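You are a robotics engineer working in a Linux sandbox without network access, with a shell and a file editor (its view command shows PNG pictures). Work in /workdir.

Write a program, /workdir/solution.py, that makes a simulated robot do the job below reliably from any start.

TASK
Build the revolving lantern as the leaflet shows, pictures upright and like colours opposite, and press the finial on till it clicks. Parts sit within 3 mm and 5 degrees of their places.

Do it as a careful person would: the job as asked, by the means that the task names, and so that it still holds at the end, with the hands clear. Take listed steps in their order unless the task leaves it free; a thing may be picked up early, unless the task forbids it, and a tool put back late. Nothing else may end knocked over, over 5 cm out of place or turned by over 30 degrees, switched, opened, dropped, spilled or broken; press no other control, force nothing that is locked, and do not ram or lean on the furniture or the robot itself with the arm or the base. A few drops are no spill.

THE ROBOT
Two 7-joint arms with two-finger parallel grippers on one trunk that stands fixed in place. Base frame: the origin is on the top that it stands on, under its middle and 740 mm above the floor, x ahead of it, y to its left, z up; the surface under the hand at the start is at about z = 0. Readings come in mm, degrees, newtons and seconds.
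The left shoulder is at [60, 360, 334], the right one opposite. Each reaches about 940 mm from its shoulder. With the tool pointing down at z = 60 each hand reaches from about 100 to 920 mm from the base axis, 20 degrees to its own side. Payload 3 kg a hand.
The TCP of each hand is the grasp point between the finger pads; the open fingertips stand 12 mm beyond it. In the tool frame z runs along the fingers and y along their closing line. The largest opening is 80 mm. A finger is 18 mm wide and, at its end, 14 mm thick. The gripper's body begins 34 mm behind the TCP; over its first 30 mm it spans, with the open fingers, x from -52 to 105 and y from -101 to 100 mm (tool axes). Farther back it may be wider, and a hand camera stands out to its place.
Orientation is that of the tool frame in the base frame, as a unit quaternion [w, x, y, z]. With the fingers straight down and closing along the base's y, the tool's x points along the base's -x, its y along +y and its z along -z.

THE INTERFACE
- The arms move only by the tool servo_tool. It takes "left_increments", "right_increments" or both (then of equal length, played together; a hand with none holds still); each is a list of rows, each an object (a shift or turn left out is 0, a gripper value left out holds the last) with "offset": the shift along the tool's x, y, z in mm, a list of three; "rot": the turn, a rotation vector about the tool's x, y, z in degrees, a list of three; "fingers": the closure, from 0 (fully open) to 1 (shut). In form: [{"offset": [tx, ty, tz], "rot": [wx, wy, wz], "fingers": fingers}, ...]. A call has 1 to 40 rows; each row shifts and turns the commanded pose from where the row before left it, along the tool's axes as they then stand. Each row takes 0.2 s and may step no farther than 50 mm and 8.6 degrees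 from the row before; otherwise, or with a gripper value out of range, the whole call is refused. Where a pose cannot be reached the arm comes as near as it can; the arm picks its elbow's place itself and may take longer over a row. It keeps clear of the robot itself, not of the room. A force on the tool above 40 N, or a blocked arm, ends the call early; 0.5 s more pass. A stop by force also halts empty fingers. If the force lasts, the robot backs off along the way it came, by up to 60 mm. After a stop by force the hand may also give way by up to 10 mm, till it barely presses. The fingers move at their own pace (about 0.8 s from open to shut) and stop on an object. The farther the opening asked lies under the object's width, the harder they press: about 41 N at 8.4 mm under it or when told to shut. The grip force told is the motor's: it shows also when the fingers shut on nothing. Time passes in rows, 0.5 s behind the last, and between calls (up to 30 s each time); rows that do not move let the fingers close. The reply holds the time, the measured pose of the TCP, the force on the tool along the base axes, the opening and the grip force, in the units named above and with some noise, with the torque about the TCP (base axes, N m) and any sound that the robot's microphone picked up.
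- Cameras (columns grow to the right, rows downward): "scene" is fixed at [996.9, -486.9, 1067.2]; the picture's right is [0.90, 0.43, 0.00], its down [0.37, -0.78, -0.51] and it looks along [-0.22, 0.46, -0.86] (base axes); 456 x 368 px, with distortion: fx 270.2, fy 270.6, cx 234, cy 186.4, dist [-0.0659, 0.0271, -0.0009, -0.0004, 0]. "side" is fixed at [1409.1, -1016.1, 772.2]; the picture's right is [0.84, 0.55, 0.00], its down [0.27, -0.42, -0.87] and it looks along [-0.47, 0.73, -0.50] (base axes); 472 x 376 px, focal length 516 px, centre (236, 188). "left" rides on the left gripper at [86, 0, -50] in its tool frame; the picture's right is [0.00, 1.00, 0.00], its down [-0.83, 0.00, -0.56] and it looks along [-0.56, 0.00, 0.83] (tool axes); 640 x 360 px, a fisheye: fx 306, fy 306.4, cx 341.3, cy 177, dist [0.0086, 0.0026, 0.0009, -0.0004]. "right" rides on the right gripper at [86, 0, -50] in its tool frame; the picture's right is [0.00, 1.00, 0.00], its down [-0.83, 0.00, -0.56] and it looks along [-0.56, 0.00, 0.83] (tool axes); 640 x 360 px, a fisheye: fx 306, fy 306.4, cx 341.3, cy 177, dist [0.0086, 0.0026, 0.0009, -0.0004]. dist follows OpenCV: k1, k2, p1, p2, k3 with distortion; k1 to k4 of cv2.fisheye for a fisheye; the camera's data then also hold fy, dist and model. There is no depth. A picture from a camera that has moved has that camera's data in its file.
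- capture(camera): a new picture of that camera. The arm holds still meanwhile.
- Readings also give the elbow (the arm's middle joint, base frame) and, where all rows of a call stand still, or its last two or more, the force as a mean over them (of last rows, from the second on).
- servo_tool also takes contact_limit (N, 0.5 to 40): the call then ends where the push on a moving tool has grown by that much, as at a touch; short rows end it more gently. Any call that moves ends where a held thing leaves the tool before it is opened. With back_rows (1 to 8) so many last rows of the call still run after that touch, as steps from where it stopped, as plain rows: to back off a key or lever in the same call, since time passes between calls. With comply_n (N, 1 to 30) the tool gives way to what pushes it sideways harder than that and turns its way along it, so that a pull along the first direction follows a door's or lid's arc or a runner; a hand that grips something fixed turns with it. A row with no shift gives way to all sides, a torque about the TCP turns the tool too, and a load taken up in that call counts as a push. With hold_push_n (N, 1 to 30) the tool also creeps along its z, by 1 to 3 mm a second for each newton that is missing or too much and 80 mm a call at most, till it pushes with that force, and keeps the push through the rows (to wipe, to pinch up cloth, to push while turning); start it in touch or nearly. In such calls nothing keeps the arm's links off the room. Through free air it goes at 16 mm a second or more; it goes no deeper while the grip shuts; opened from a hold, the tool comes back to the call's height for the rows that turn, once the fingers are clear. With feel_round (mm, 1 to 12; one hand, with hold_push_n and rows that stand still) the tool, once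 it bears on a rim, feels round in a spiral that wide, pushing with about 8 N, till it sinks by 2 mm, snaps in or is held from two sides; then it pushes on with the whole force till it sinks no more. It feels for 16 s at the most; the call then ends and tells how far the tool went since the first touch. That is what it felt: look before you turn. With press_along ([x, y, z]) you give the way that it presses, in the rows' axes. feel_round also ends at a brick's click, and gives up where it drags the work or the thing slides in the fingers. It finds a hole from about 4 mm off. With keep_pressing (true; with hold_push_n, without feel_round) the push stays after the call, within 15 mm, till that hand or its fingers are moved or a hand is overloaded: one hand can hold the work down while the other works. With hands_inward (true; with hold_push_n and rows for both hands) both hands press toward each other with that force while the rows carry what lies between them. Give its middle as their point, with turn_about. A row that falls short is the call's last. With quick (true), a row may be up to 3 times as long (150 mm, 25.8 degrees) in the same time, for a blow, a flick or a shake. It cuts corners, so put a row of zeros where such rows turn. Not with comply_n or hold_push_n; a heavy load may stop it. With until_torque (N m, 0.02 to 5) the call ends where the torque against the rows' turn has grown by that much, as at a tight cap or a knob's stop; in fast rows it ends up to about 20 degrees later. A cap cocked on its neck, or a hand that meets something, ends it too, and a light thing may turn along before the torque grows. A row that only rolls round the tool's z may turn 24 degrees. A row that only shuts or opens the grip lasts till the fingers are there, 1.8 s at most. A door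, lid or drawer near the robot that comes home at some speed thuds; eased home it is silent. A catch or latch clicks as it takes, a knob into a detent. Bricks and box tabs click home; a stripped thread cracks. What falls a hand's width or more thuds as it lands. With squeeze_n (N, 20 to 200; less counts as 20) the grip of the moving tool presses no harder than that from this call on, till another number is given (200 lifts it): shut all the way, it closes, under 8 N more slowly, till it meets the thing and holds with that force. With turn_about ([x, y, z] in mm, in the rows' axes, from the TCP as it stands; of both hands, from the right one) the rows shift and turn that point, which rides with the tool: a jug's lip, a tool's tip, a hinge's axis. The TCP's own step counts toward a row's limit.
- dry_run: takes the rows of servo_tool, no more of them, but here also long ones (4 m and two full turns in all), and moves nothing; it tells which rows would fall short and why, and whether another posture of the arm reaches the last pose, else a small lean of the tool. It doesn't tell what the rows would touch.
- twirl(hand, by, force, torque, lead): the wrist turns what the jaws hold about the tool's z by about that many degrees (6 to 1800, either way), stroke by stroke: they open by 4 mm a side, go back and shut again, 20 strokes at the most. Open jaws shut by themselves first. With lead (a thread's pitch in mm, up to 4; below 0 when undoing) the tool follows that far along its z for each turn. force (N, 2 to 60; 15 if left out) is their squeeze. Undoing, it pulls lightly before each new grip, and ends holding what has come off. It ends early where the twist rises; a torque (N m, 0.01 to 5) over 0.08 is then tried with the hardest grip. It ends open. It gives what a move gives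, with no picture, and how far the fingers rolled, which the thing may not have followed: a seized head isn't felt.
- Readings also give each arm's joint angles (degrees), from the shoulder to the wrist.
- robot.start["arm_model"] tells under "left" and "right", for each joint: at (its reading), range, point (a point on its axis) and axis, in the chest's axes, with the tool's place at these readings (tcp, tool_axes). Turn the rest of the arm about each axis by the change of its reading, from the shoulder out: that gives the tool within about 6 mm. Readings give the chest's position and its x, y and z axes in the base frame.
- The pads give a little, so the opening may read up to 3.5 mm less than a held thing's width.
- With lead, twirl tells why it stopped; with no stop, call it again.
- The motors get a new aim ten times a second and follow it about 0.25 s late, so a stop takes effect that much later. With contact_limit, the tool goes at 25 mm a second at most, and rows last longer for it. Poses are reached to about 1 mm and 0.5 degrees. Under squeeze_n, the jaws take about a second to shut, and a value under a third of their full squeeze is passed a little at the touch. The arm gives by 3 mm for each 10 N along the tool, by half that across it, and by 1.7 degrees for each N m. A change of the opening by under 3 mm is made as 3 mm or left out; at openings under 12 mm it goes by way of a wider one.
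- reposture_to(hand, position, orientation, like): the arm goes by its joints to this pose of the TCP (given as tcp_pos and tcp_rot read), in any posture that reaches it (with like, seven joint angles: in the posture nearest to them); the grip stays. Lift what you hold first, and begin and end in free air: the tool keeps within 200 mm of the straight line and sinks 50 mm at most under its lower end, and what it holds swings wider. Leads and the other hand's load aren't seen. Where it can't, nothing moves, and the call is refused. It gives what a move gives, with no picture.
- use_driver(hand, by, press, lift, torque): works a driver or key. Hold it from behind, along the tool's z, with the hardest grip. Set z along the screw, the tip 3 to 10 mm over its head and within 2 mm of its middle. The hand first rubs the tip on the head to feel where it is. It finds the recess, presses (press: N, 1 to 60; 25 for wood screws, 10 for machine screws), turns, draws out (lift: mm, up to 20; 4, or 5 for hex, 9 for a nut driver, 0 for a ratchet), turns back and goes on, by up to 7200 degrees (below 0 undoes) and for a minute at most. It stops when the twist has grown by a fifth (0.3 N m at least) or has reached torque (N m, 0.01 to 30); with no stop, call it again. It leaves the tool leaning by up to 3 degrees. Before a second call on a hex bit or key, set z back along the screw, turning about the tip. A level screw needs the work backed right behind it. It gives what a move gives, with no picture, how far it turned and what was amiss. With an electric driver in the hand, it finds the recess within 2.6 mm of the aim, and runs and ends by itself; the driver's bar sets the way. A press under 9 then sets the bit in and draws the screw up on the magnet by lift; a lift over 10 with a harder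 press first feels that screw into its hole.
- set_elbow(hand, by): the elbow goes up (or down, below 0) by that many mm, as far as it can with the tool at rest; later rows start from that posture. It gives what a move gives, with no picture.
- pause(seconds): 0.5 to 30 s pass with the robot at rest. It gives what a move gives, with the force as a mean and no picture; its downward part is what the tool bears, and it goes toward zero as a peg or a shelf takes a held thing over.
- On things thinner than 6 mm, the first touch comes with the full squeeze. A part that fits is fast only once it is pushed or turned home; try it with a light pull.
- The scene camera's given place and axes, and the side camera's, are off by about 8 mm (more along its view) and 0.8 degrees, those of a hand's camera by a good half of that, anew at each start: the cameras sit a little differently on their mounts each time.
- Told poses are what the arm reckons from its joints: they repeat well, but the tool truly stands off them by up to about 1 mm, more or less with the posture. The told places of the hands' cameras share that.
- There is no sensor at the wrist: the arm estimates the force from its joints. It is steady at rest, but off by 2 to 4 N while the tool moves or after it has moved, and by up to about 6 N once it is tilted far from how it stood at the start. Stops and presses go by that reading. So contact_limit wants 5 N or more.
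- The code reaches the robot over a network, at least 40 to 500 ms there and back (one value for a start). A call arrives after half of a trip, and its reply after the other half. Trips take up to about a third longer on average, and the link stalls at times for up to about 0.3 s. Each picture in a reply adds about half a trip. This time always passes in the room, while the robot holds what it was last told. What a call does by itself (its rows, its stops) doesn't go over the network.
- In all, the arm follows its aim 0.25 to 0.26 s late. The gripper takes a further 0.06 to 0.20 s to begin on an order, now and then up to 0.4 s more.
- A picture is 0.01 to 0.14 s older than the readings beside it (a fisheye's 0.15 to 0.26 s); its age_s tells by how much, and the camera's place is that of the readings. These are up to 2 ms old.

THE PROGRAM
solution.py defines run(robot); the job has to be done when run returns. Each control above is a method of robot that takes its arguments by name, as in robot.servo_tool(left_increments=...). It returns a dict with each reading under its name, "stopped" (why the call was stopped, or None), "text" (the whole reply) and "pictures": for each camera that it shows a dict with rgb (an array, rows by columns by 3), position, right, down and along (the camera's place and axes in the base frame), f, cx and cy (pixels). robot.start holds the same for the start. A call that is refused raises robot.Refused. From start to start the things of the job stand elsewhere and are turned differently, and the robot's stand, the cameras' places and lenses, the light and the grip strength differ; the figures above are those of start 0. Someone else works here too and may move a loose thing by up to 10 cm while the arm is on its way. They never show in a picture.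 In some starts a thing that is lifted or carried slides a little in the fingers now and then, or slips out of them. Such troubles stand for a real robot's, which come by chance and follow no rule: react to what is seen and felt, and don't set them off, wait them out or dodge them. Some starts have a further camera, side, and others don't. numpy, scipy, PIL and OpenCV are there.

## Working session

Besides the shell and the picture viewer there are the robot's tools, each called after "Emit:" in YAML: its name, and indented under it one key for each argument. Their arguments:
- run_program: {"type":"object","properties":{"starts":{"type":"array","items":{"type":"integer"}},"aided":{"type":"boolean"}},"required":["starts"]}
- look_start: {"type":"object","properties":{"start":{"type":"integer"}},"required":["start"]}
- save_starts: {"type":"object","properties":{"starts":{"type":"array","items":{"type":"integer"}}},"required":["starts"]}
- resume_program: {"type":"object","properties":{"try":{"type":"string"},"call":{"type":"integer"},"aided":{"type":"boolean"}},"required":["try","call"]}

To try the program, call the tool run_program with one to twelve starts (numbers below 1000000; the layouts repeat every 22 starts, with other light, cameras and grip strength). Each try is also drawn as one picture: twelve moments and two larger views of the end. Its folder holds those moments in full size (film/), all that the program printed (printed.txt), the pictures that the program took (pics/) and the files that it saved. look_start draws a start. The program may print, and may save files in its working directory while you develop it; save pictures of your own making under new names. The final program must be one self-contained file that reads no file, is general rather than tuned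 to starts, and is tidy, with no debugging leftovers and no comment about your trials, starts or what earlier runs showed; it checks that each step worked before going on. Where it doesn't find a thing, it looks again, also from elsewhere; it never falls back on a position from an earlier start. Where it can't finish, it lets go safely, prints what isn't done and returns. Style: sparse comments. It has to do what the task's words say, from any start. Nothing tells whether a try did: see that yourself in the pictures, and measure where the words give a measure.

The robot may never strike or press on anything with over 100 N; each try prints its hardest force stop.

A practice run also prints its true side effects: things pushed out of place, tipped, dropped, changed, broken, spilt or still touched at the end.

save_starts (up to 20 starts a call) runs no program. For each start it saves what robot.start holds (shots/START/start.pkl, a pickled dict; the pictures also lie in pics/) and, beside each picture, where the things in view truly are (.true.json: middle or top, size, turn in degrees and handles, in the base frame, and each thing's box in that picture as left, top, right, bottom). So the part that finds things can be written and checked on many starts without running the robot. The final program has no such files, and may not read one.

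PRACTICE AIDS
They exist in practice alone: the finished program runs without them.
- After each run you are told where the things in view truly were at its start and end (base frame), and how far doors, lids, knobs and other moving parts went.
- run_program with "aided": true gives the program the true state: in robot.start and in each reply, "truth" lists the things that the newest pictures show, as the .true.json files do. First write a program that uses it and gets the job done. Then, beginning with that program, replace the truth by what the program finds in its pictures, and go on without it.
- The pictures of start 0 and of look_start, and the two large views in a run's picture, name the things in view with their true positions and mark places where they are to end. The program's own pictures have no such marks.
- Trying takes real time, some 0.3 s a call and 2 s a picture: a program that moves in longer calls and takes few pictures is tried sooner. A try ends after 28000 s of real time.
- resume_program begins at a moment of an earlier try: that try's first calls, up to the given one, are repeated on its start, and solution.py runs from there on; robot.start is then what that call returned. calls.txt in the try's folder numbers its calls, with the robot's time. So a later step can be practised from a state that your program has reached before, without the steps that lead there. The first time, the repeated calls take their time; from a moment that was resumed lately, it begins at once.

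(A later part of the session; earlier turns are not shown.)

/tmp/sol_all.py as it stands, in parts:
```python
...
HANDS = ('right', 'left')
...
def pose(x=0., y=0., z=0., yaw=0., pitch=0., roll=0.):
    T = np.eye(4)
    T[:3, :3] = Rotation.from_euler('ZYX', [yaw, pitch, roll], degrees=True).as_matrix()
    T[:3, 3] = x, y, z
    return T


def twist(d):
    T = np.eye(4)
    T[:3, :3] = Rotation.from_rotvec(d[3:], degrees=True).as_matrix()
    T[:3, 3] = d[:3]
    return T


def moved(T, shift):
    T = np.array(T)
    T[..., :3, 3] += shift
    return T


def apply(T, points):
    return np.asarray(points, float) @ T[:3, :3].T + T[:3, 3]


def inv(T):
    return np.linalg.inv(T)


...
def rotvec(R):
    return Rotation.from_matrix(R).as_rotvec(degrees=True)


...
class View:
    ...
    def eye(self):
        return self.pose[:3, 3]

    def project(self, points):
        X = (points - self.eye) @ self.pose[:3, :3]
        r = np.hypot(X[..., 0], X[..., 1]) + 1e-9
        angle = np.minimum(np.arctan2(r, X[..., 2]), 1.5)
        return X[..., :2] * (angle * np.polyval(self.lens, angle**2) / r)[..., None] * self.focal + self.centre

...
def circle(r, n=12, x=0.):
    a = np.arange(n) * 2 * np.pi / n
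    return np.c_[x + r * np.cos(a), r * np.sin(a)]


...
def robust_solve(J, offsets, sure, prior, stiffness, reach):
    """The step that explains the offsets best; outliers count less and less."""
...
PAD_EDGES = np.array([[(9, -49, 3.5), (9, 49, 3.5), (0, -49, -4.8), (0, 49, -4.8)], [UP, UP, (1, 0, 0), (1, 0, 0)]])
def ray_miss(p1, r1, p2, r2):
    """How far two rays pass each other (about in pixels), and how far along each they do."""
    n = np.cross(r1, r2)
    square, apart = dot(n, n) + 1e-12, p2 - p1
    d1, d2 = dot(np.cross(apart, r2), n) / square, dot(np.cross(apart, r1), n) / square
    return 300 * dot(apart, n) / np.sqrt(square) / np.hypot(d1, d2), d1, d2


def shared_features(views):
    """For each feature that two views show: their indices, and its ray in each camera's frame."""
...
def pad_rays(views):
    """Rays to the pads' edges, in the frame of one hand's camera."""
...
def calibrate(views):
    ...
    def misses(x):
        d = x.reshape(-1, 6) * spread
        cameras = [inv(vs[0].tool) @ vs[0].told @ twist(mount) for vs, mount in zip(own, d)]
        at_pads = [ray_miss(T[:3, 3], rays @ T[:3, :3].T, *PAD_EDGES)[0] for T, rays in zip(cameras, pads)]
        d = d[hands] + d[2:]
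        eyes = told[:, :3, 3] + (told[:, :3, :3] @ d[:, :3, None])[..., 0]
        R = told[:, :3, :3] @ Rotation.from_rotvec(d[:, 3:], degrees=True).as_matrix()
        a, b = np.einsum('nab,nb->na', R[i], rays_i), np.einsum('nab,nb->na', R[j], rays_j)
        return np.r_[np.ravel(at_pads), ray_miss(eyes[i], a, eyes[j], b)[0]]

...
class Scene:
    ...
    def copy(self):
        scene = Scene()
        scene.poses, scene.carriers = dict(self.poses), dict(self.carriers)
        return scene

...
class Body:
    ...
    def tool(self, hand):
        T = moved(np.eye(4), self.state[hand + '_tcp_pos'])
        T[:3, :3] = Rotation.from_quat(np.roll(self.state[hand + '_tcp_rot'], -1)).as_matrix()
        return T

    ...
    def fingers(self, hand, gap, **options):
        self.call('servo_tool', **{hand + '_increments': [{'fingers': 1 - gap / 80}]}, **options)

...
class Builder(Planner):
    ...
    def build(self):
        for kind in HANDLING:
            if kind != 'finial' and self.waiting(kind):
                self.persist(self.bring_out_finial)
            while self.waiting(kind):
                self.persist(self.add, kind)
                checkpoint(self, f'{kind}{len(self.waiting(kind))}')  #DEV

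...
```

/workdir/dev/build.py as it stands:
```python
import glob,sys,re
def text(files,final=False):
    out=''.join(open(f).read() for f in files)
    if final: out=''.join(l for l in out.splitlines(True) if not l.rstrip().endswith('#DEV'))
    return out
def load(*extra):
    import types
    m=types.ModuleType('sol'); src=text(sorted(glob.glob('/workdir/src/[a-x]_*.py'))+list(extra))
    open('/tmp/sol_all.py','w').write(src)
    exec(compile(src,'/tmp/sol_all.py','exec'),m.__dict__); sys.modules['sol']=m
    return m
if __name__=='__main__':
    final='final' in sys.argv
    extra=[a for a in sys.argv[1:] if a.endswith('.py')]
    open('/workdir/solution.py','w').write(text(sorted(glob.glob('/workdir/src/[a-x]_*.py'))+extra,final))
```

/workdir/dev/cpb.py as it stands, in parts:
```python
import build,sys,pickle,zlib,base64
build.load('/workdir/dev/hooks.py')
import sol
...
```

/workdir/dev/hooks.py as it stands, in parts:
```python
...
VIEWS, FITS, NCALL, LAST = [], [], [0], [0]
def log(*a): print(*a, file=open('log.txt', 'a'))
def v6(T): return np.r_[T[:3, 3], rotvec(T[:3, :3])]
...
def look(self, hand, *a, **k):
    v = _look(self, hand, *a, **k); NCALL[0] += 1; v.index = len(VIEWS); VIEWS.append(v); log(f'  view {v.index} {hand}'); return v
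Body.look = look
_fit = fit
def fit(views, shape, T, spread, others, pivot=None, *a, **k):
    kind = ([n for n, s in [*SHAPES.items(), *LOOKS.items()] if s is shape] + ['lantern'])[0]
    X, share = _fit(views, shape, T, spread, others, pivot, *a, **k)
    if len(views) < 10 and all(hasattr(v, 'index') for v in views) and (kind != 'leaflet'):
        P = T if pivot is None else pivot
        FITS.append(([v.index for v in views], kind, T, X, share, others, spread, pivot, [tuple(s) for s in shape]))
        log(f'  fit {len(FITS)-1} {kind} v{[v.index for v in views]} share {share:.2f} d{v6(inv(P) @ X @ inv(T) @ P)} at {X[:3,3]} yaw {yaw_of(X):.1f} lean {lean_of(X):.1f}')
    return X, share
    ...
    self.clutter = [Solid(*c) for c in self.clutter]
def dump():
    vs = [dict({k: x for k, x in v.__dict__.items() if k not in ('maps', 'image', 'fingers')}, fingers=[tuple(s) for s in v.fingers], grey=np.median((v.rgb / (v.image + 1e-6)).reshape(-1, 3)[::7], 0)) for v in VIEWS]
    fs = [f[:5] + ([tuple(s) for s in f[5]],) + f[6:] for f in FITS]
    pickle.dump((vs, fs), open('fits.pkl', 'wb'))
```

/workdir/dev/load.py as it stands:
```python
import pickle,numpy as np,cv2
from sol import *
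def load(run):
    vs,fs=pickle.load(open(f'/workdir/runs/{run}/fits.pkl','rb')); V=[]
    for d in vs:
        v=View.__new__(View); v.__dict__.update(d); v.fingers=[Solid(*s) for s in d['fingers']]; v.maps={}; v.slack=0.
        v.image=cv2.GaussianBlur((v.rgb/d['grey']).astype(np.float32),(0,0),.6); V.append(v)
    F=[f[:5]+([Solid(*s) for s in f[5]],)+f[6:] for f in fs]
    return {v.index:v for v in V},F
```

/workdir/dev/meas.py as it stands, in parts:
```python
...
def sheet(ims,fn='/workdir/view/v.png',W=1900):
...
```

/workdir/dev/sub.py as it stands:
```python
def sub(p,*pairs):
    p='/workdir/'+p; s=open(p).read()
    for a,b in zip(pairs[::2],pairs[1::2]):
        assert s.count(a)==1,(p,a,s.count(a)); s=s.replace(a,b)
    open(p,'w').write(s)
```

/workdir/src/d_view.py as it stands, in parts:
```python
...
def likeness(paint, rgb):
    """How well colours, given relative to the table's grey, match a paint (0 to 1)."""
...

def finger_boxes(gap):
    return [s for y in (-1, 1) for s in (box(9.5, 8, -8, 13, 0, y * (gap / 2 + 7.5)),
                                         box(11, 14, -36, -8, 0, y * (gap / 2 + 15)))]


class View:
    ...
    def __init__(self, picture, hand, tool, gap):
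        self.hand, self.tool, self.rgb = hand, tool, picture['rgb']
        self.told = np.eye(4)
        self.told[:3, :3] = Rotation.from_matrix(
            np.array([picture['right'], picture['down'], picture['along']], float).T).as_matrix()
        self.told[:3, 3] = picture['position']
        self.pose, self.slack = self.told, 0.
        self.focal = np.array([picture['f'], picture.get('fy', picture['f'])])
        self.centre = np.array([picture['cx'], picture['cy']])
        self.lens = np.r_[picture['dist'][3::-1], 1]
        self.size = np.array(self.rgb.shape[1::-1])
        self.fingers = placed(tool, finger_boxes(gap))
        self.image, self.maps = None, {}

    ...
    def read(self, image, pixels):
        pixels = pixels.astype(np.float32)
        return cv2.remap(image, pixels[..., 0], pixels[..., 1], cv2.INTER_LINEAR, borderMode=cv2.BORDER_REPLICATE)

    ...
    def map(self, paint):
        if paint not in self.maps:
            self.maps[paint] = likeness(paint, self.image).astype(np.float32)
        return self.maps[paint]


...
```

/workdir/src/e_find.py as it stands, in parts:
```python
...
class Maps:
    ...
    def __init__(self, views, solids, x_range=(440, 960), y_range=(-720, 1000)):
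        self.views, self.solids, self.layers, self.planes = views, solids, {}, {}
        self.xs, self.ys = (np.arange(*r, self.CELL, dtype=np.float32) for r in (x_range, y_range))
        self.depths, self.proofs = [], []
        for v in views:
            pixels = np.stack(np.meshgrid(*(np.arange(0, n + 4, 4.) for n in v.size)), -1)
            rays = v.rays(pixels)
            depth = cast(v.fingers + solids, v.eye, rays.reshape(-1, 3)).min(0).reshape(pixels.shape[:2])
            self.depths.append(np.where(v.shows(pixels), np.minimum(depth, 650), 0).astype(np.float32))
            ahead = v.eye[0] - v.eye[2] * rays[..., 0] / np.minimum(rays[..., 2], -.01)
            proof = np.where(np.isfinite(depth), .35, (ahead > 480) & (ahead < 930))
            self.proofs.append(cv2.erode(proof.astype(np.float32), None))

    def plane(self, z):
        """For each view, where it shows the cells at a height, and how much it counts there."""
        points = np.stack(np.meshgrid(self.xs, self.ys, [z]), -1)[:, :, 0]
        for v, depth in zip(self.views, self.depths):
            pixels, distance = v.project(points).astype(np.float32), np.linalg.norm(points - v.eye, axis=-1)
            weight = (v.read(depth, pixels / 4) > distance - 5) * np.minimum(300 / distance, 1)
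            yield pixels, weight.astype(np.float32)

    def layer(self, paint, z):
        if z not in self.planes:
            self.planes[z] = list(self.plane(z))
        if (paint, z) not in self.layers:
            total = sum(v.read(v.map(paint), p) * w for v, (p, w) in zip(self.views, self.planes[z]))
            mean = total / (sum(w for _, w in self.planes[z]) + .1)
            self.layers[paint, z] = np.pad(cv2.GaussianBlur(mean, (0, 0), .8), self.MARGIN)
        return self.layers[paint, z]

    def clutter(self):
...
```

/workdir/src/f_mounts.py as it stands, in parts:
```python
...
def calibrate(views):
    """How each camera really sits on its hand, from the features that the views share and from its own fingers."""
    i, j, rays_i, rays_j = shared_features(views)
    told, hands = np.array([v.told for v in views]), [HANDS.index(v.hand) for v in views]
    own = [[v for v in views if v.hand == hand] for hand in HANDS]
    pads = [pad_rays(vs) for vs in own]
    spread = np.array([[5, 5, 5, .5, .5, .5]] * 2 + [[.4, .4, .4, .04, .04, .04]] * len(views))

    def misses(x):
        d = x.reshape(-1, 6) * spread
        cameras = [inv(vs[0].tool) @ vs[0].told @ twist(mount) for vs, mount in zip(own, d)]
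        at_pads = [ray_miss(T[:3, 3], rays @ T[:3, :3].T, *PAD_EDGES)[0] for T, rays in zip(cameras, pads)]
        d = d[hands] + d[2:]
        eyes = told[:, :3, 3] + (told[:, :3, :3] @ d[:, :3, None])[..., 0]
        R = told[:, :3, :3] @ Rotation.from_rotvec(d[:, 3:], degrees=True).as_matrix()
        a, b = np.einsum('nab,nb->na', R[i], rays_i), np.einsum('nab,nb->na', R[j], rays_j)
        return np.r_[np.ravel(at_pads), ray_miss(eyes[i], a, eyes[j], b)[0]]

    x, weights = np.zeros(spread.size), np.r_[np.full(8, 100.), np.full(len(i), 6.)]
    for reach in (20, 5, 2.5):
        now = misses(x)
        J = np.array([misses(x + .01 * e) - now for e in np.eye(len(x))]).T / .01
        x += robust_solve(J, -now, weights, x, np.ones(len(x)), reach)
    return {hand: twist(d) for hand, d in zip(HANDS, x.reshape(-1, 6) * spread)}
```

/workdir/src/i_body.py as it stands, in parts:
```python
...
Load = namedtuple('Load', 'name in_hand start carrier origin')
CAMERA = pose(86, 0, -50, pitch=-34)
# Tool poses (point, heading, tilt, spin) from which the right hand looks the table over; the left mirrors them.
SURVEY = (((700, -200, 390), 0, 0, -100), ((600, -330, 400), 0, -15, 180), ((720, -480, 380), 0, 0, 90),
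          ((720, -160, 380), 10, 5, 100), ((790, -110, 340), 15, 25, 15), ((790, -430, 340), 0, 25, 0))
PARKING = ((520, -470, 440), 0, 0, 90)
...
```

View /workdir/view/v.png

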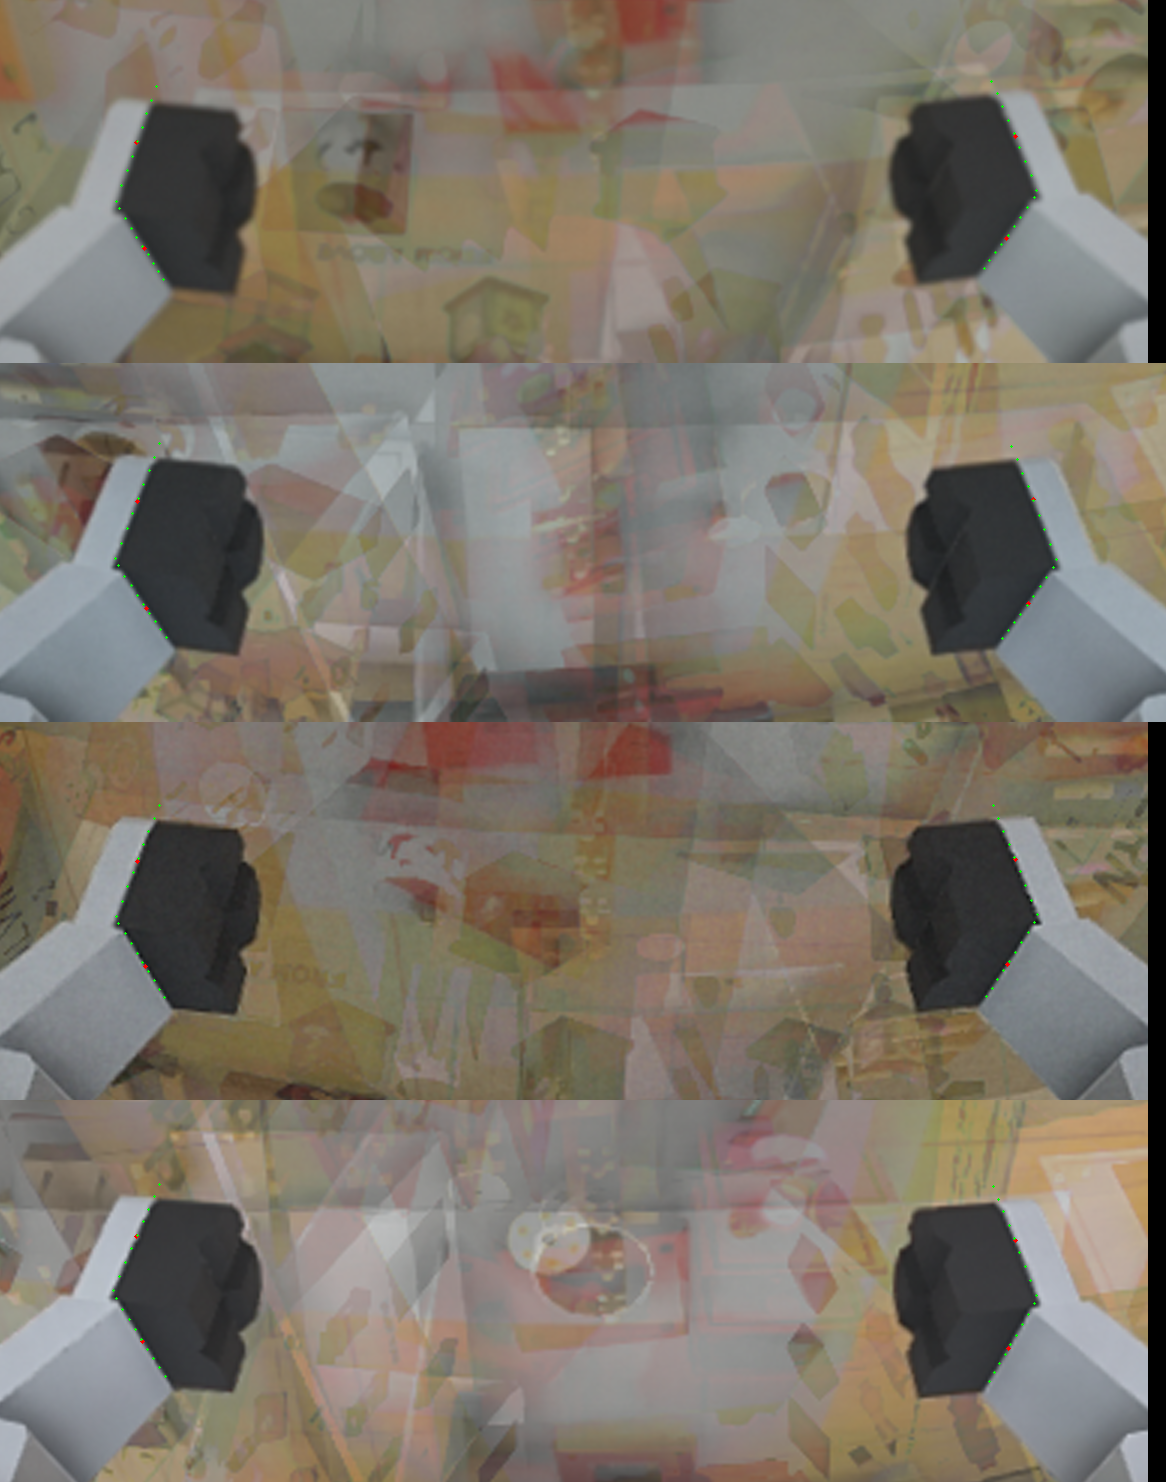

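```bash
cd /workdir/dev; cat > t53.py <<'E'
import build,sys
build.load()
from load import *
from meas import sheet
ims=[]
V,F=load(sys.argv[1])
for a in sys.argv[2:]:
    v=V[int(a)]; f=inv(v.tool)@v.fingers[2].pose; gap=2*(f[1,3]-7.5)
    print(a,v.hand,'gap',round(gap,1),v6(inv(v.tool)@v.told).round(2) if 0 else (inv(v.tool)@v.told)[:3,3].round(2),(inv(v.tool)@v.pose)[:3,3].round(2))
    im=cv2.resize(v.rgb[:,:,::-1],None,fx=3,fy=3,interpolation=cv2.INTER_CUBIC)
    M=PAD_EDGES[0].copy(); M[:,1]=np.sign(M[:,1])*(gap/2+9)
    P=(M[:,None]+np.linspace(-8,8,9)[:,None]*PAD_EDGES[1][:,None]).reshape(-1,3); px=v.project(apply(v.tool,P))
    for p in px: cv2.circle(im,tuple(np.rint((p+.5)*3-.5).astype(int)),1,(0,255,0),-1)
    a=np.maximum(px.min(0)-35,0)*3; b=(px.max(0)+35)*3
    ims.append(np.ascontiguousarray(im[int(a[1]):int(b[1]),int(a[0]):int(b[0])]))
sheet(ims,W=1500)
E
python t53.py 059_start90 14 15 25 64 65 69 148 149 47 111
```

```text
14 right gap 55.8 [ 86.65   0.1  -49.77] [ 89.7   -6.09 -50.83]
15 right gap 38.2 [ 85.18   0.66 -50.77] [ 88.22  -5.53 -51.82]
25 right gap 5.9 [ 86.25  -1.11 -50.19] [ 89.3   -7.3  -51.24]
64 right gap 30.0 [ 86.23  -1.38 -50.  ] [ 89.28  -7.56 -51.05]
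65 right gap 16.0 [ 86.13  -0.8  -50.39] [ 89.18  -6.98 -51.43]
69 right gap 16.0 [ 86.18  -1.05 -50.38] [ 89.22  -7.23 -51.42]
148 right gap 51.9 [ 86.15  -1.09 -50.19] [ 89.18  -7.28 -51.24]
149 right gap 33.5 [ 87.08  -0.37 -50.57] [ 90.12  -6.56 -51.63]
47 left gap 16.0 [ 8.636e+01  6.000e-02 -5.026e+01] [ 88.12  -1.56 -49.64]
111 left gap 3.9 [ 85.99   0.33 -50.93] [ 87.74  -1.29 -50.32]
```

View /workdir/view/v.png

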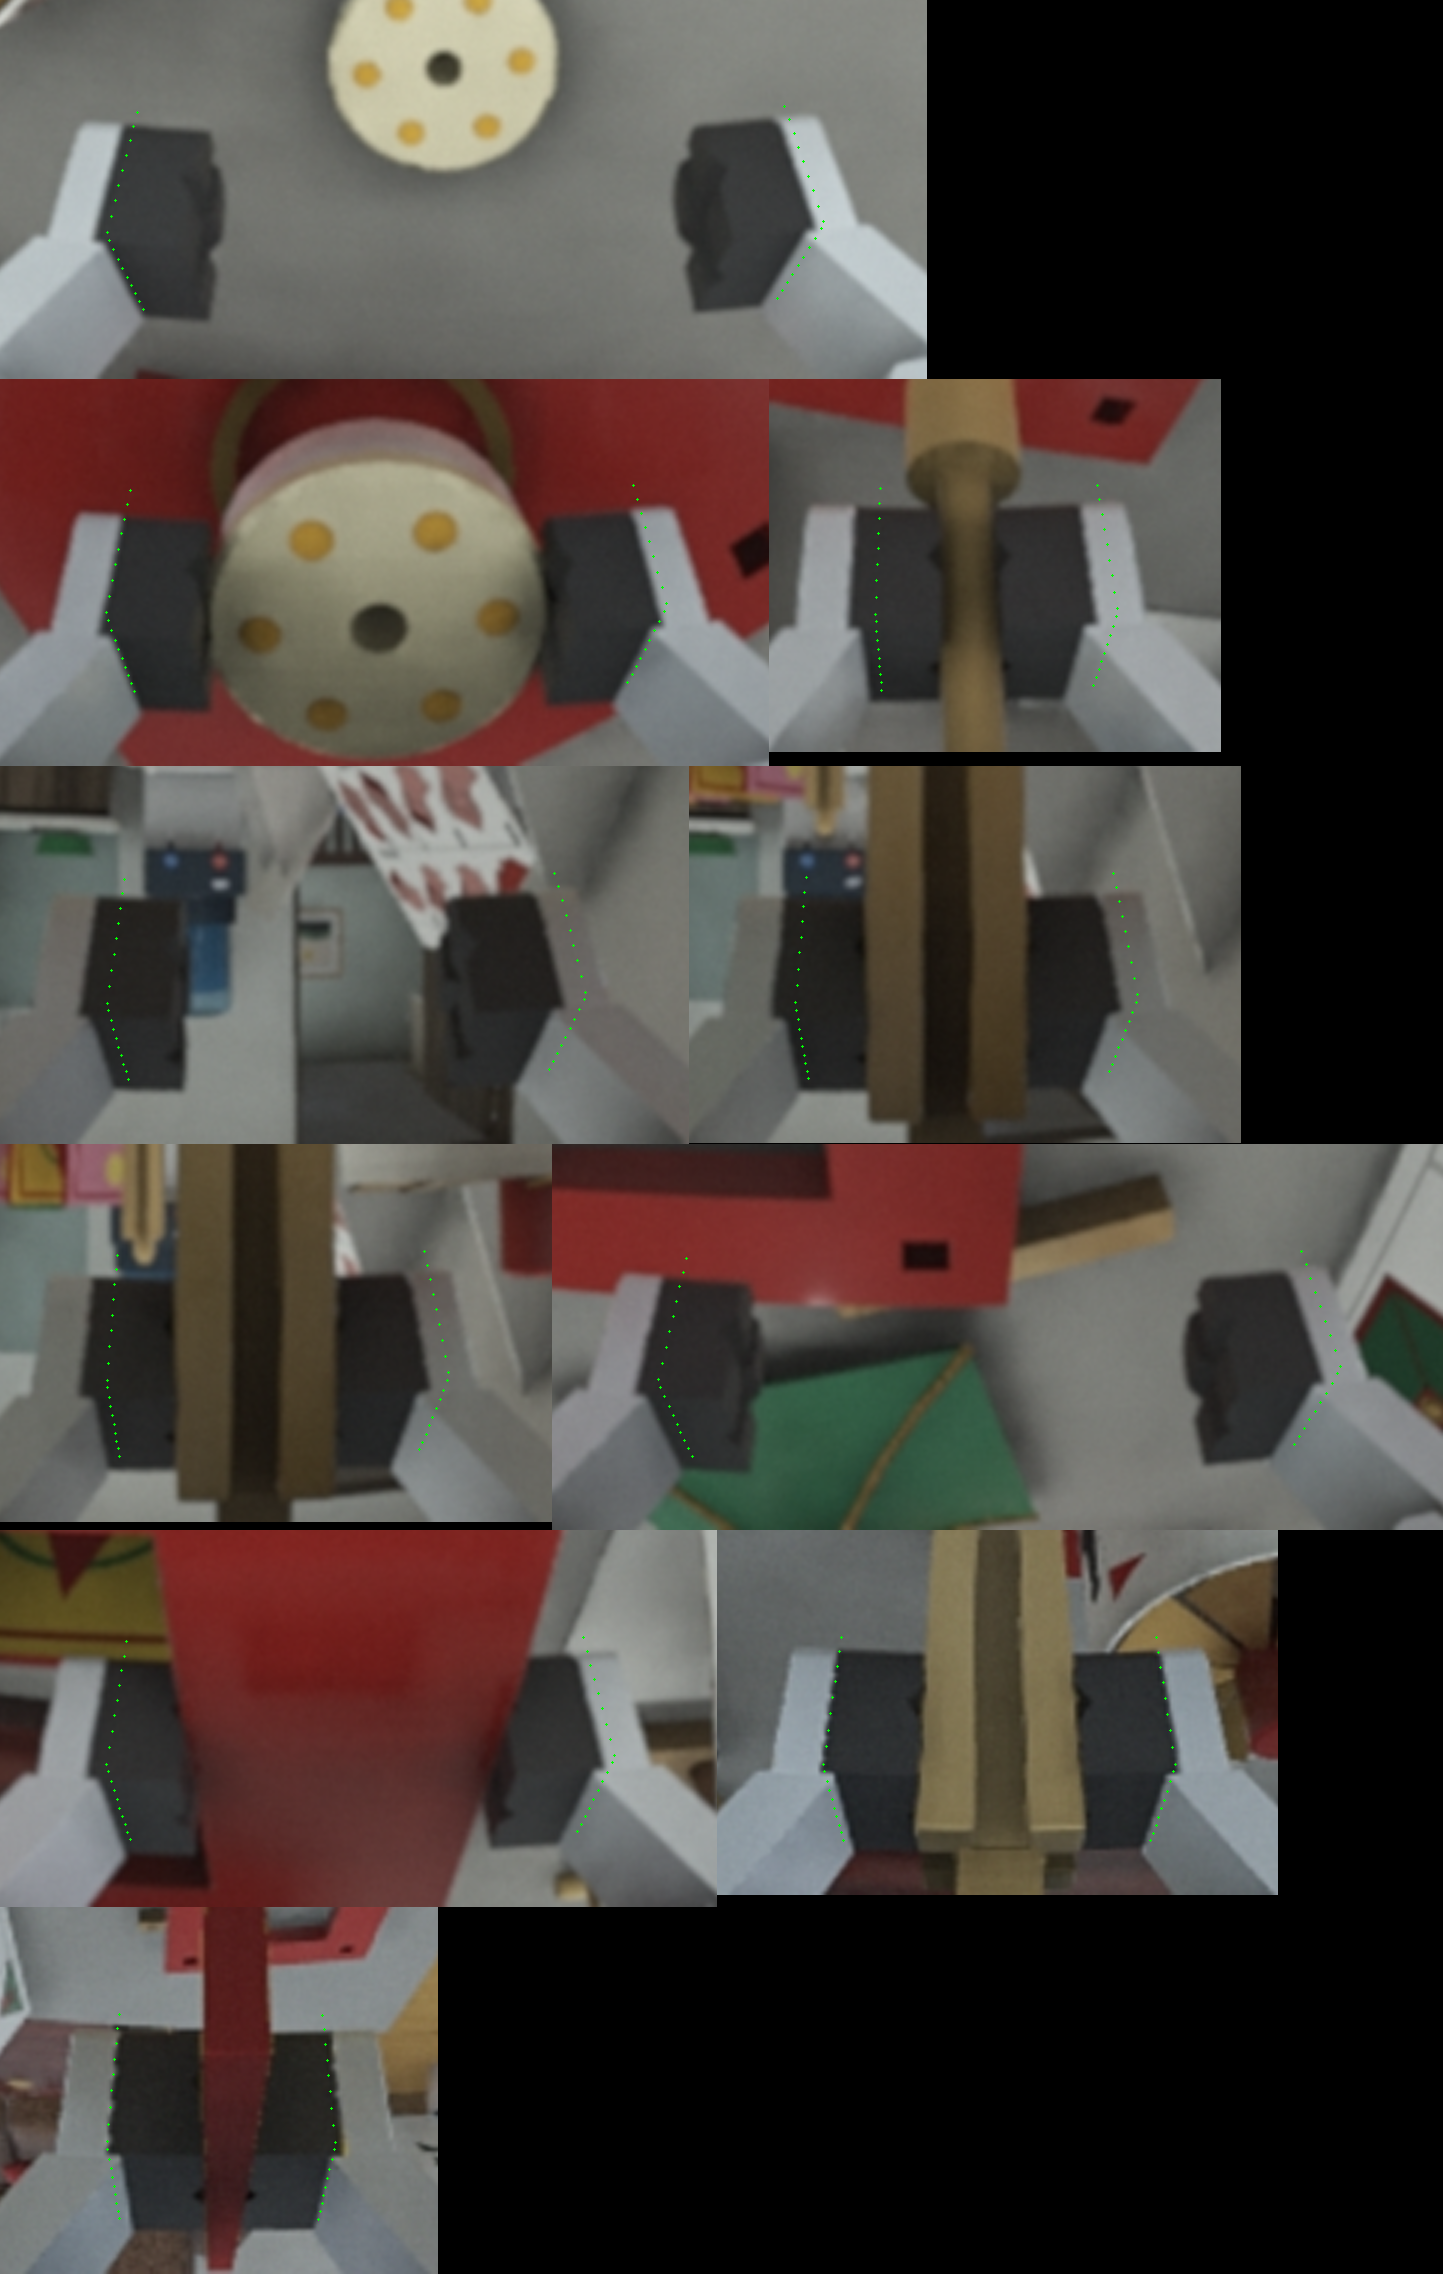

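```bash
cd /workdir/dev; cat > t54.py <<'E'
import build,sys
build.load()
from load import *
np.set_printoptions(precision=2,suppress=True,linewidth=200)
def v6(T): return np.r_[T[:3, 3], rotvec(T[:3, :3])]
C=pose(86,0,-50); a=np.radians(34.25); C[:3,:3]=np.array([[0,1,0],[-np.cos(a),0,-np.sin(a)],[-np.sin(a),0,np.cos(a)]]).T
for run in sys.argv[1:]:
    vs,fs=pickle.load(open(f'/workdir/runs/{run}/fits.pkl','rb'))
    for h in HANDS:
        D=np.array([v6(inv(d['tool'])@d['told']@inv(C)) for d in vs if d['hand']==h])
        W=np.array([(d['told']@inv(C)-d['tool'])[:3,3] for d in vs if d['hand']==h])
        print(run,h,len(D),'tool frame mean',D.mean(0),'sd',D.std(0),'world mean',W.mean(0),'sd',W.std(0))
        if len(sys.argv)==2:
            for d in [d for d in vs if d['hand']==h][:30]: print(d['index'],d['tool'][:3,3],(d['told']@inv(C)-d['tool'])[:3,3],v6(inv(d['tool'])@d['told']@inv(C))[3:])
E
python t54.py 059_start90 059_start89 059_start75 059_start86 059_start91 048_start46 048_start56; python t54.py 059_start90 | head -32
```

```text
059_start90 right 91 tool frame mean [ 0.17 -0.55 -0.23 -0.03 -0.01 -0.07] sd [0.53 0.56 0.25 0.06 0.06 0.05] world mean [0.94 0.   0.16] sd [0.2  0.24 0.18]
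059_start90 left 86 tool frame mean [ 0.31  0.32 -0.48 -0.03  0.09 -0.07] sd [0.28 0.22 0.15 0.06 0.06 0.05] world mean [0.19 0.46 0.38] sd [0.24 0.31 0.19]
059_start89 right 76 tool frame mean [-0.22 -0.18 -0.05 -0.05  0.01  0.02] sd [0.36 0.64 0.19 0.05 0.07 0.04] world mean [0.62 0.31 0.13] sd [0.23 0.26 0.18]
059_start89 left 75 tool frame mean [ 0.25  0.03 -0.42  0.04  0.07  0.01] sd [0.17 0.25 0.15 0.07 0.06 0.04] world mean [0.15 0.28 0.41] sd [0.2  0.15 0.17]
059_start75 right 82 tool frame mean [ 0.55  0.28 -0.48 -0.04 -0.    0.03] sd [0.29 0.4  0.22 0.05 0.06 0.04] world mean [-0.52 -0.72  0.13] sd [0.15 0.19 0.19]
059_start75 left 93 tool frame mean [ 0.19 -0.09 -0.5   0.01  0.06  0.01] sd [0.17 0.19 0.16 0.06 0.05 0.04] world mean [-0.16  0.02  0.45] sd [0.23 0.25 0.19]
059_start86 right 89 tool frame mean [ 0.54 -0.23 -0.36 -0.    0.05 -0.08] sd [0.43 0.4  0.31 0.05 0.05 0.03] world mean [ 0.29 -0.82  0.06] sd [0.22 0.25 0.23]
059_start86 left 88 tool frame mean [ 0.11  0.11 -0.53 -0.02  0.01 -0.06] sd [0.21 0.21 0.17 0.07 0.06 0.04] world mean [0.09 0.05 0.52] sd [0.19 0.27 0.17]
059_start91 right 70 tool frame mean [ 0.64  0.38 -0.5  -0.03  0.04  0.08] sd [0.59 0.64 0.31 0.06 0.06 0.05] world mean [-0.46 -1.11  0.11] sd [0.21 0.31 0.25]
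059_start91 left 77 tool frame mean [ 0.07 -0.16 -0.56  0.06  0.02  0.04] sd [0.26 0.22 0.2  0.08 0.06 0.05] world mean [-0.23 -0.04  0.55] sd [0.18 0.24 0.21]
048_start46 right 75 tool frame mean [ 0.57  0.58 -0.32 -0.05  0.07 -0.04] sd [0.3  0.34 0.19 0.07 0.05 0.05] world mean [-0.77 -0.55  0.04] sd [0.19 0.19 0.22]
048_start46 left 70 tool frame mean [ 0.19  0.01 -0.57  0.02  0.02 -0.09] sd [0.17 0.16 0.16 0.06 0.05 0.04] world mean [-0.19  0.16  0.49] sd [0.23 0.23 0.18]
048_start56 right 68 tool frame mean [ 0.54  0.56 -0.46 -0.01  0.02  0.04] sd [0.5  0.36 0.21 0.05 0.06 0.05] world mean [-0.51 -0.92  0.1 ] sd [0.2  0.23 0.2 ]
048_start56 left 79 tool frame mean [ 0.1  -0.15 -0.51  0.04  0.05  0.02] sd [0.2  0.19 0.15 0.05 0.05 0.04] world mean [-0.21  0.02  0.46] sd [0.23 0.21 0.19]
059_start90 right 91 tool frame mean [ 0.17 -0.55 -0.23 -0.03 -0.01 -0.07] sd [0.53 0.56 0.25 0.06 0.06 0.05] world mean [0.94 0.   0.16] sd [0.2  0.24 0.18]
0 [ 699.9 -200.1  390.3] [ 1.16  0.81 -0.02] [ 0.04  0.09 -0.05]
1 [ 600.  -329.6  400.5] [ 0.86  0.34 -0.03] [-0.07  0.04 -0.09]
2 [ 720.2 -480.   379.5] [0.77 0.23 0.29] [-0.06 -0.01 -0.19]
3 [ 720.  -160.3  379.5] [0.88 0.06 0.48] [-0.09 -0.03 -0.02]
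4 [ 790.5 -110.1  340.3] [0.99 0.37 0.32] [ 0.12 -0.02 -0.03]
5 [ 789.9 -428.8  339.8] [1.07 0.17 0.49] [ 0.05  0.1  -0.06]
12 [ 813.5 -165.    75.9] [1.22 0.32 0.24] [-0.02 -0.06 -0.06]
13 [ 553.6 -147.5   59.3] [0.96 0.74 0.3 ] [-0.13  0.02 -0.11]
14 [847.1 -45.4  81.5] [0.72 0.08 0.11] [ 0.07  0.02 -0.05]
15 [687.8 -77.8  73.1] [1.11 0.35 0.13] [-0.07  0.15 -0.04]
17 [686.8 -77.6  53.1] [0.88 0.26 0.26] [-0.04  0.08 -0.1 ]
19 [686.9 -76.9  40.1] [0.95 0.6  0.32] [ 0.06  0.03 -0.15]
21 [686.7 -76.7  82.3] [1.1  0.38 0.28] [-0.03  0.09 -0.06]
23 [727.3  47.3 139.3] [1.03 0.02 0.17] [-0.08  0.01 -0.09]
24 [500.   -0.1 480.1] [ 0.78 -0.02  0.2 ] [-0.09 -0.09 -0.13]
25 [688.5 -78.4 110.2] [1.08 0.12 0.17] [-0.04  0.01 -0.02]
27 [687.1 -74.7  92.7] [1.18 0.07 0.27] [-0.   -0.01 -0.08]
29 [687.5 -75.5  71.2] [1.39 0.18 0.31] [ 0.03 -0.06 -0.07]
31 [687.  -75.7 117.7] [0.91 0.05 0.46] [ 0.06 -0.03 -0.08]
35 [ 767.9 -209.8  206.4] [ 1.06 -0.22  0.23] [0.02 0.01 0.01]
37 [ 767.9 -209.9  206.4] [ 1.07 -0.21  0.21] [-0.01  0.   -0.08]
39 [ 767.8 -209.9  206.5] [ 1.17 -0.22  0.21] [-0.06 -0.09 -0.07]
41 [ 767.8 -209.9  206.5] [ 1.17 -0.22  0.21] [-0.01  0.   -0.08]
43 [ 767.9 -209.9  206.4] [ 1.07 -0.21  0.21] [-0.07 -0.09 -0.06]
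44 [724.8  90.1 179.8] [ 0.79 -0.15  0.22] [ 0.03 -0.06 -0.01]
45 [760.1  95.  179.8] [ 0.74 -0.05  0.05] [-0.04 -0.07 -0.04]
48 [ 843.8 -234.   206. ] [ 0.87 -0.24 -0.03] [-0.09 -0.02 -0.06]
50 [ 843.8 -234.   206. ] [ 0.85 -0.14 -0.03] [-0.09 -0.03 -0.07]
52 [ 843.8 -233.9  206. ] [ 0.85 -0.14  0.07] [-0.09 -0.03 -0.07]
54 [ 843.8 -233.9  206. ] [ 0.85 -0.14 -0.03] [-0.09 -0.03 -0.07]
059_start90 left 86 tool frame mean [ 0.31  0.32 -0.48 -0.03  0.09 -0.07] sd [0.28 0.22 0.15 0.06 0.06 0.05] world mean [0.19 0.46 0.38] sd [0.24 0.31 0.19]
```

```bash
cd /workdir/dev; cat > t55.py <<'E'
import build,sys
build.load()
from load import *
np.set_printoptions(precision=2,suppress=True,linewidth=200)
def cal(views,feat,pads,mode):
    i,j,rays_i,rays_j=feat
    told=np.array([v.told for v in views]); hands=[HANDS.index(v.hand) for v in views]
    place=np.array([86,0,-50.])
    if mode=='tool': told[:,:3,3]=[apply(v.tool,place) for v in views]
    own=[[v for v in views if v.hand==h] for h in HANDS]
    L=[]
    for vs in own:
        T=moved(np.eye(4),place); T[:3,:3]=Rotation.from_matrix([v.tool[:3,:3].T@v.told[:3,:3] for v in vs]).mean().as_matrix(); L.append(T)
    spread=np.array([[5,5,5,.5,.5,.5]]*2+[[.4,.4,.4,.04,.04,.04]]*len(views)+[[2]*6])
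    def misses(x):
        d=x.reshape(-1,6)*spread
        cameras=[l@twist(m) for l,m in zip(L,d)]
        at=[ray_miss(T[:3,3],r@T[:3,:3].T,*PAD_EDGES)[0] for T,r in zip(cameras,pads)]
        sh=d[-1].reshape(2,3)[hands]; d=d[hands]+d[2:-1]
        eyes=told[:,:3,3]+(told[:,:3,:3]@d[:,:3,None])[...,0]+sh
        R=told[:,:3,:3]@Rotation.from_rotvec(d[:,3:],degrees=True).as_matrix()
        a,b=np.einsum('nab,nb->na',R[i],rays_i),np.einsum('nab,nb->na',R[j],rays_j)
        return np.r_[np.ravel(at),ray_miss(eyes[i],a,eyes[j],b)[0]]
    x,w=np.zeros(spread.size),np.r_[np.full(8,100.),np.full(len(i),6.)]
    for reach in (20,5,2.5):
        now=misses(x); J=np.array([misses(x+.01*e)-now for e in np.eye(len(x))]).T/.01
        x+=robust_solve(J,-now,w,x,np.ones(len(x)),reach)
    d=x.reshape(-1,6)*spread
    return d[-1,:3]-d[-1,3:], d[2:-1,:3].std(), d[2:-1,3:].std()*10, d[0]
for run in sys.argv[1:]:
    V,F=load(run); V=[V[i] for i in range(12)]
    for v in V: v.pose=v.told
    feat=shared_features(V); pads=[pad_rays([v for v in V if v.hand==h]) for h in HANDS]
    W=[np.mean([v.eye-apply(v.tool,[86,0,-50]) for v in V if v.hand==h],0) for h in HANDS]
    print(run,'told-tool r',W[0],'l',W[1],'diff',W[0]-W[1])
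    for mode in ('told','tool'):
        r=cal(V,feat,pads,mode); print('   ',mode,r[0],round(r[1],3),round(r[2],3),r[3],flush=True)
E
export OMP_NUM_THREADS=1 OPENBLAS_NUM_THREADS=1; python t55.py 059_start90 059_start89 059_start75 048_start46 048_start61 > /tmp/a.txt & python t55.py 059_start86 059_start91 048_start56 048_start53 048_start64 > /tmp/b.txt; wait; cat /tmp/a.txt /tmp/b.txt
```

```text
059_start90 told-tool r [1.02 0.28 0.29] l [0.22 0.19 0.62] diff [ 0.8   0.09 -0.33]
    told [-0.77 -1.76 -0.39] 0.171 0.249 [-4.81 -2.43 -2.92 -0.06  0.39  0.02]
    tool [-0.02 -1.59 -0.78] 0.164 0.24 [-4.79 -2.43 -2.93 -0.05  0.39  0.03]
059_start89 told-tool r [0.58 0.43 0.37] l [0.21 0.15 0.51] diff [ 0.37  0.28 -0.14]
    told [-0.76  0.29 -0.08] 0.207 0.215 [ 1.67  1.92 -7.84 -0.59  0.1  -0.25]
    tool [-0.41  0.83 -0.16] 0.197 0.2 [ 1.66  1.94 -7.84 -0.58  0.1  -0.26]
059_start75 told-tool r [-0.47 -0.45  0.37] l [-0.11 -0.01  0.66] diff [-0.36 -0.43 -0.3 ]
    told [ 0.07 -0.23  1.11] 0.179 0.155 [-0.39  2.74  1.53 -0.51  0.61 -0.05]
    tool [-0.39 -0.45  0.87] 0.168 0.144 [-0.39  2.76  1.52 -0.5   0.61 -0.05]
048_start46 told-tool r [-0.58 -0.27  0.47] l [-0.28 -0.06  0.61] diff [-0.3  -0.21 -0.14]
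    told [ 1.2   0.45 -0.71] 0.177 0.13 [ 1.19 -1.61 10.03  0.14  0.12  0.49]
    tool [ 0.85  0.65 -0.79] 0.176 0.13 [ 1.2  -1.6  10.03  0.14  0.12  0.5 ]
048_start61 told-tool r [0.46 0.4  0.3 ] l [0.03 0.16 0.59] diff [ 0.43  0.23 -0.29]
    told [ 0.44 -0.45  2.07] 0.192 0.215 [-8.27 -7.04  0.3   0.09 -0.07 -0.  ]
    tool [ 0.85 -0.3   1.8 ] 0.188 0.204 [-8.27 -7.03  0.29  0.1  -0.07 -0.  ]
059_start86 told-tool r [ 0.31 -0.68  0.26] l [0.12 0.02 0.63] diff [ 0.19 -0.7  -0.37]
    told [-1.06  0.04  1.38] 0.175 0.194 [ 0.07  1.15 -3.25 -0.15  0.18 -0.51]
    tool [-0.87 -0.45  0.98] 0.166 0.185 [ 0.08  1.16 -3.26 -0.14  0.18 -0.51]
059_start91 told-tool r [-0.57 -0.84  0.25] l [-0.24 -0.11  0.5 ] diff [-0.33 -0.73 -0.26]
    told [-0.29  0.76  0.73] 0.153 0.159 [-1.74  0.68 -3.9   0.01 -0.1  -0.12]
    tool [-0.41  0.31  0.56] 0.139 0.162 [-1.76  0.69 -3.9   0.01 -0.1  -0.13]
048_start56 told-tool r [-0.64 -0.72  0.25] l [-0.09 -0.08  0.67] diff [-0.55 -0.64 -0.42]
    told [0.2 0.7 0.7] 0.178 0.106 [ 2.26 -6.71  2.35  0.08  0.42 -0.29]
    tool [-0.34  0.56  0.35] 0.183 0.121 [ 2.24 -6.72  2.36  0.07  0.42 -0.29]
048_start53 told-tool r [ 0.11 -0.92  0.23] l [ 0.03 -0.25  0.73] diff [ 0.08 -0.66 -0.5 ]
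    told [0.22 1.21 1.23] 0.162 0.172 [-2.8   1.05  5.36 -0.09  0.1  -0.17]
    tool [0.1  0.49 0.74] 0.186 0.179 [-2.77  1.05  5.36 -0.09  0.1  -0.15]
048_start64 told-tool r [0.62 0.24 0.32] l [0.12 0.23 0.57] diff [ 0.5   0.01 -0.26]
    told [ 0.22 -0.47 -0.06] 0.249 0.219 [-1.55 -0.09  0.39 -0.01  0.13 -0.14]
    tool [ 0.76 -0.2  -0.31] 0.243 0.222 [-1.54 -0.1   0.4  -0.02  0.12 -0.14]
```

```bash
cd /workdir/dev; python - <<'E'
import pickle,glob,numpy as np
from scipy.spatial.transform import Rotation
P=[]
for f in glob.glob('/workdir/shots/*/start.pkl'):
    s=pickle.load(open(f,'rb'))
    for h in ('left','right'):
        R=Rotation.from_quat(np.roll(s[h+'_tcp_rot'],-1)).as_matrix(); P.append(R.T@(np.array(s['pictures'][h]['position'])-s[h+'_tcp_pos']))
P=np.array(P); print(len(P),P.mean(0),P.min(0),P.max(0))
E
python - <<'E'
from sub import sub
sub('src/d_view.py','''def finger_boxes(gap):''','''CAMERA = pose(86, 0, -50, pitch=-34)


def finger_boxes(gap):''',
'''        self.told[:3, 3] = picture['position']
''','''        # The place told with the picture wanders against that of the tool, so it is not used.
        self.told[:3, 3] = (tool @ CAMERA)[:3, 3]
''')
sub('src/i_body.py','''CAMERA = pose(86, 0, -50, pitch=-34)
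''','')
sub('src/f_mounts.py','''    spread = np.array([[5, 5, 5, .5, .5, .5]] * 2 + [[.4, .4, .4, .04, .04, .04]] * len(views))
''','''    # The unknowns: the two mounts, the error of each view, and a shift of each arm as a whole.
    spread = np.array([[5, 5, 5, .5, .5, .5]] * 2 + [[.3, .3, .3, .04, .04, .04]] * len(views) + [[.8] * 6])
''','''        d = d[hands] + d[2:]
        eyes = told[:, :3, 3] + (told[:, :3, :3] @ d[:, :3, None])[..., 0]
''','''        shifts, d = d[-1].reshape(2, 3)[hands], d[hands] + d[2:-1]
        eyes = told[:, :3, 3] + (told[:, :3, :3] @ d[:, :3, None])[..., 0] + shifts
''')
sub('src/e_find.py','''self.views, self.solids, self.layers, self.planes = views, solids, {}, {}''','''self.views, self.solids, self.layers = views, solids, {}''',
'''        if z not in self.planes:
            self.planes[z] = list(self.plane(z))
        if (paint, z) not in self.layers:
            total = sum(v.read(v.map(paint), p) * w for v, (p, w) in zip(self.views, self.planes[z]))
            mean = total / (sum(w for _, w in self.planes[z]) + .1)
            self.layers[paint, z] = np.pad(cv2.GaussianBlur(mean, (0, 0), .8), self.MARGIN)
''','''        if (paint, z) not in self.layers:
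            total = weights = 0
            for v, (pixels, weight) in zip(self.views, self.plane(z)):
                total, weights = total + v.read(v.map(paint), pixels) * weight, weights + weight
            self.layers[paint, z] = np.pad(cv2.GaussianBlur(total / (weights + .1), (0, 0), .8), self.MARGIN)
''')
sub('src/d_view.py','''        self.image, self.maps = None, {}''','''        self.image = None''','''        if paint not in self.maps:
            self.maps[paint] = likeness(paint, self.image).astype(np.float32)
        return self.maps[paint]
''','''        return likeness(paint, self.image).astype(np.float32)
''')
sub('dev/hooks.py','''v.index = len(VIEWS); VIEWS.append(v);''','''v.index = len(VIEWS); VIEWS.append(v)
    for i in range(12, len(VIEWS) - 8):
        if not isinstance(VIEWS[i], dict): VIEWS[i] = slim(VIEWS[i])
   ''','''    vs = [dict({k: x for k, x in v.__dict__.items() if k not in ('maps', 'image', 'fingers')}, fingers=[tuple(s) for s in v.fingers], grey=np.median((v.rgb / (v.image + 1e-6)).reshape(-1, 3)[::7], 0)) for v in VIEWS]
''','''    vs = [v if isinstance(v, dict) else slim(v) for v in VIEWS]
    import resource; log('RSS', resource.getrusage(0).ru_maxrss // 1000, 'cpu', round(time.process_time()))
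''','''def dump():''','''def slim(v):
    d = dict({k: x for k, x in v.__dict__.items() if k not in ('maps', 'image', 'fingers')}, fingers=[tuple(s) for s in v.fingers], grey=np.median((v.rgb / (v.image + 1e-6)).reshape(-1, 3)[::7], 0))
    d['rgb'] = cv2.imencode('.png', d['rgb'])[1].tobytes(); return d
def dump():''', '''FITS.append(([v.index for v in views], kind, T, X, share, others, spread, pivot, [tuple(s) for s in shape]))''','''FITS.append(zlib.compress(pickle.dumps(([v.index for v in views], kind, T, X, share, [tuple(s) for s in others], spread, pivot, [tuple(s) for s in shape])), 1))''',
'''    fs = [f[:5] + ([tuple(s) for s in f[5]],) + f[6:] for f in FITS]
''','''    fs = FITS
''')
sub('dev/load.py','''    for d in vs:
''','''    import zlib; fs=[pickle.loads(zlib.decompress(f)) if isinstance(f,bytes) else f for f in fs]
    for d in vs:
        if isinstance(d['rgb'],bytes): d['rgb']=cv2.imdecode(np.frombuffer(d['rgb'],np.uint8),1)
''')
E
grep -n "\.map(" ../src/*.py; sed -n 20,30p hooks.py
```

```text
48 [ 8.62083807e+01  2.26764983e-03 -5.04109596e+01] [ 85.2998294   -1.07379803 -50.8       ] [ 87.5024498    0.8005706  -49.67510245]
../src/e_find.py:81:                total, weights = total + v.read(v.map(paint), pixels) * weight, weights + weight
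../src/e_find.py:116:            like = v.read(v.map(paint), pixels)
Body.call = call
_look = Body.look
def look(self, hand, *a, **k):
    v = _look(self, hand, *a, **k); NCALL[0] += 1; v.index = len(VIEWS); VIEWS.append(v)
    for i in range(12, len(VIEWS) - 8):
        if not isinstance(VIEWS[i], dict): VIEWS[i] = slim(VIEWS[i])
    log(f'  view {v.index} {hand}'); return v
Body.look = look
_fit = fit
def fit(views, shape, T, spread, others, pivot=None, *a, **k):
    kind = ([n for n, s in [*SHAPES.items(), *LOOKS.items()] if s is shape] + ['lantern'])[0]
```

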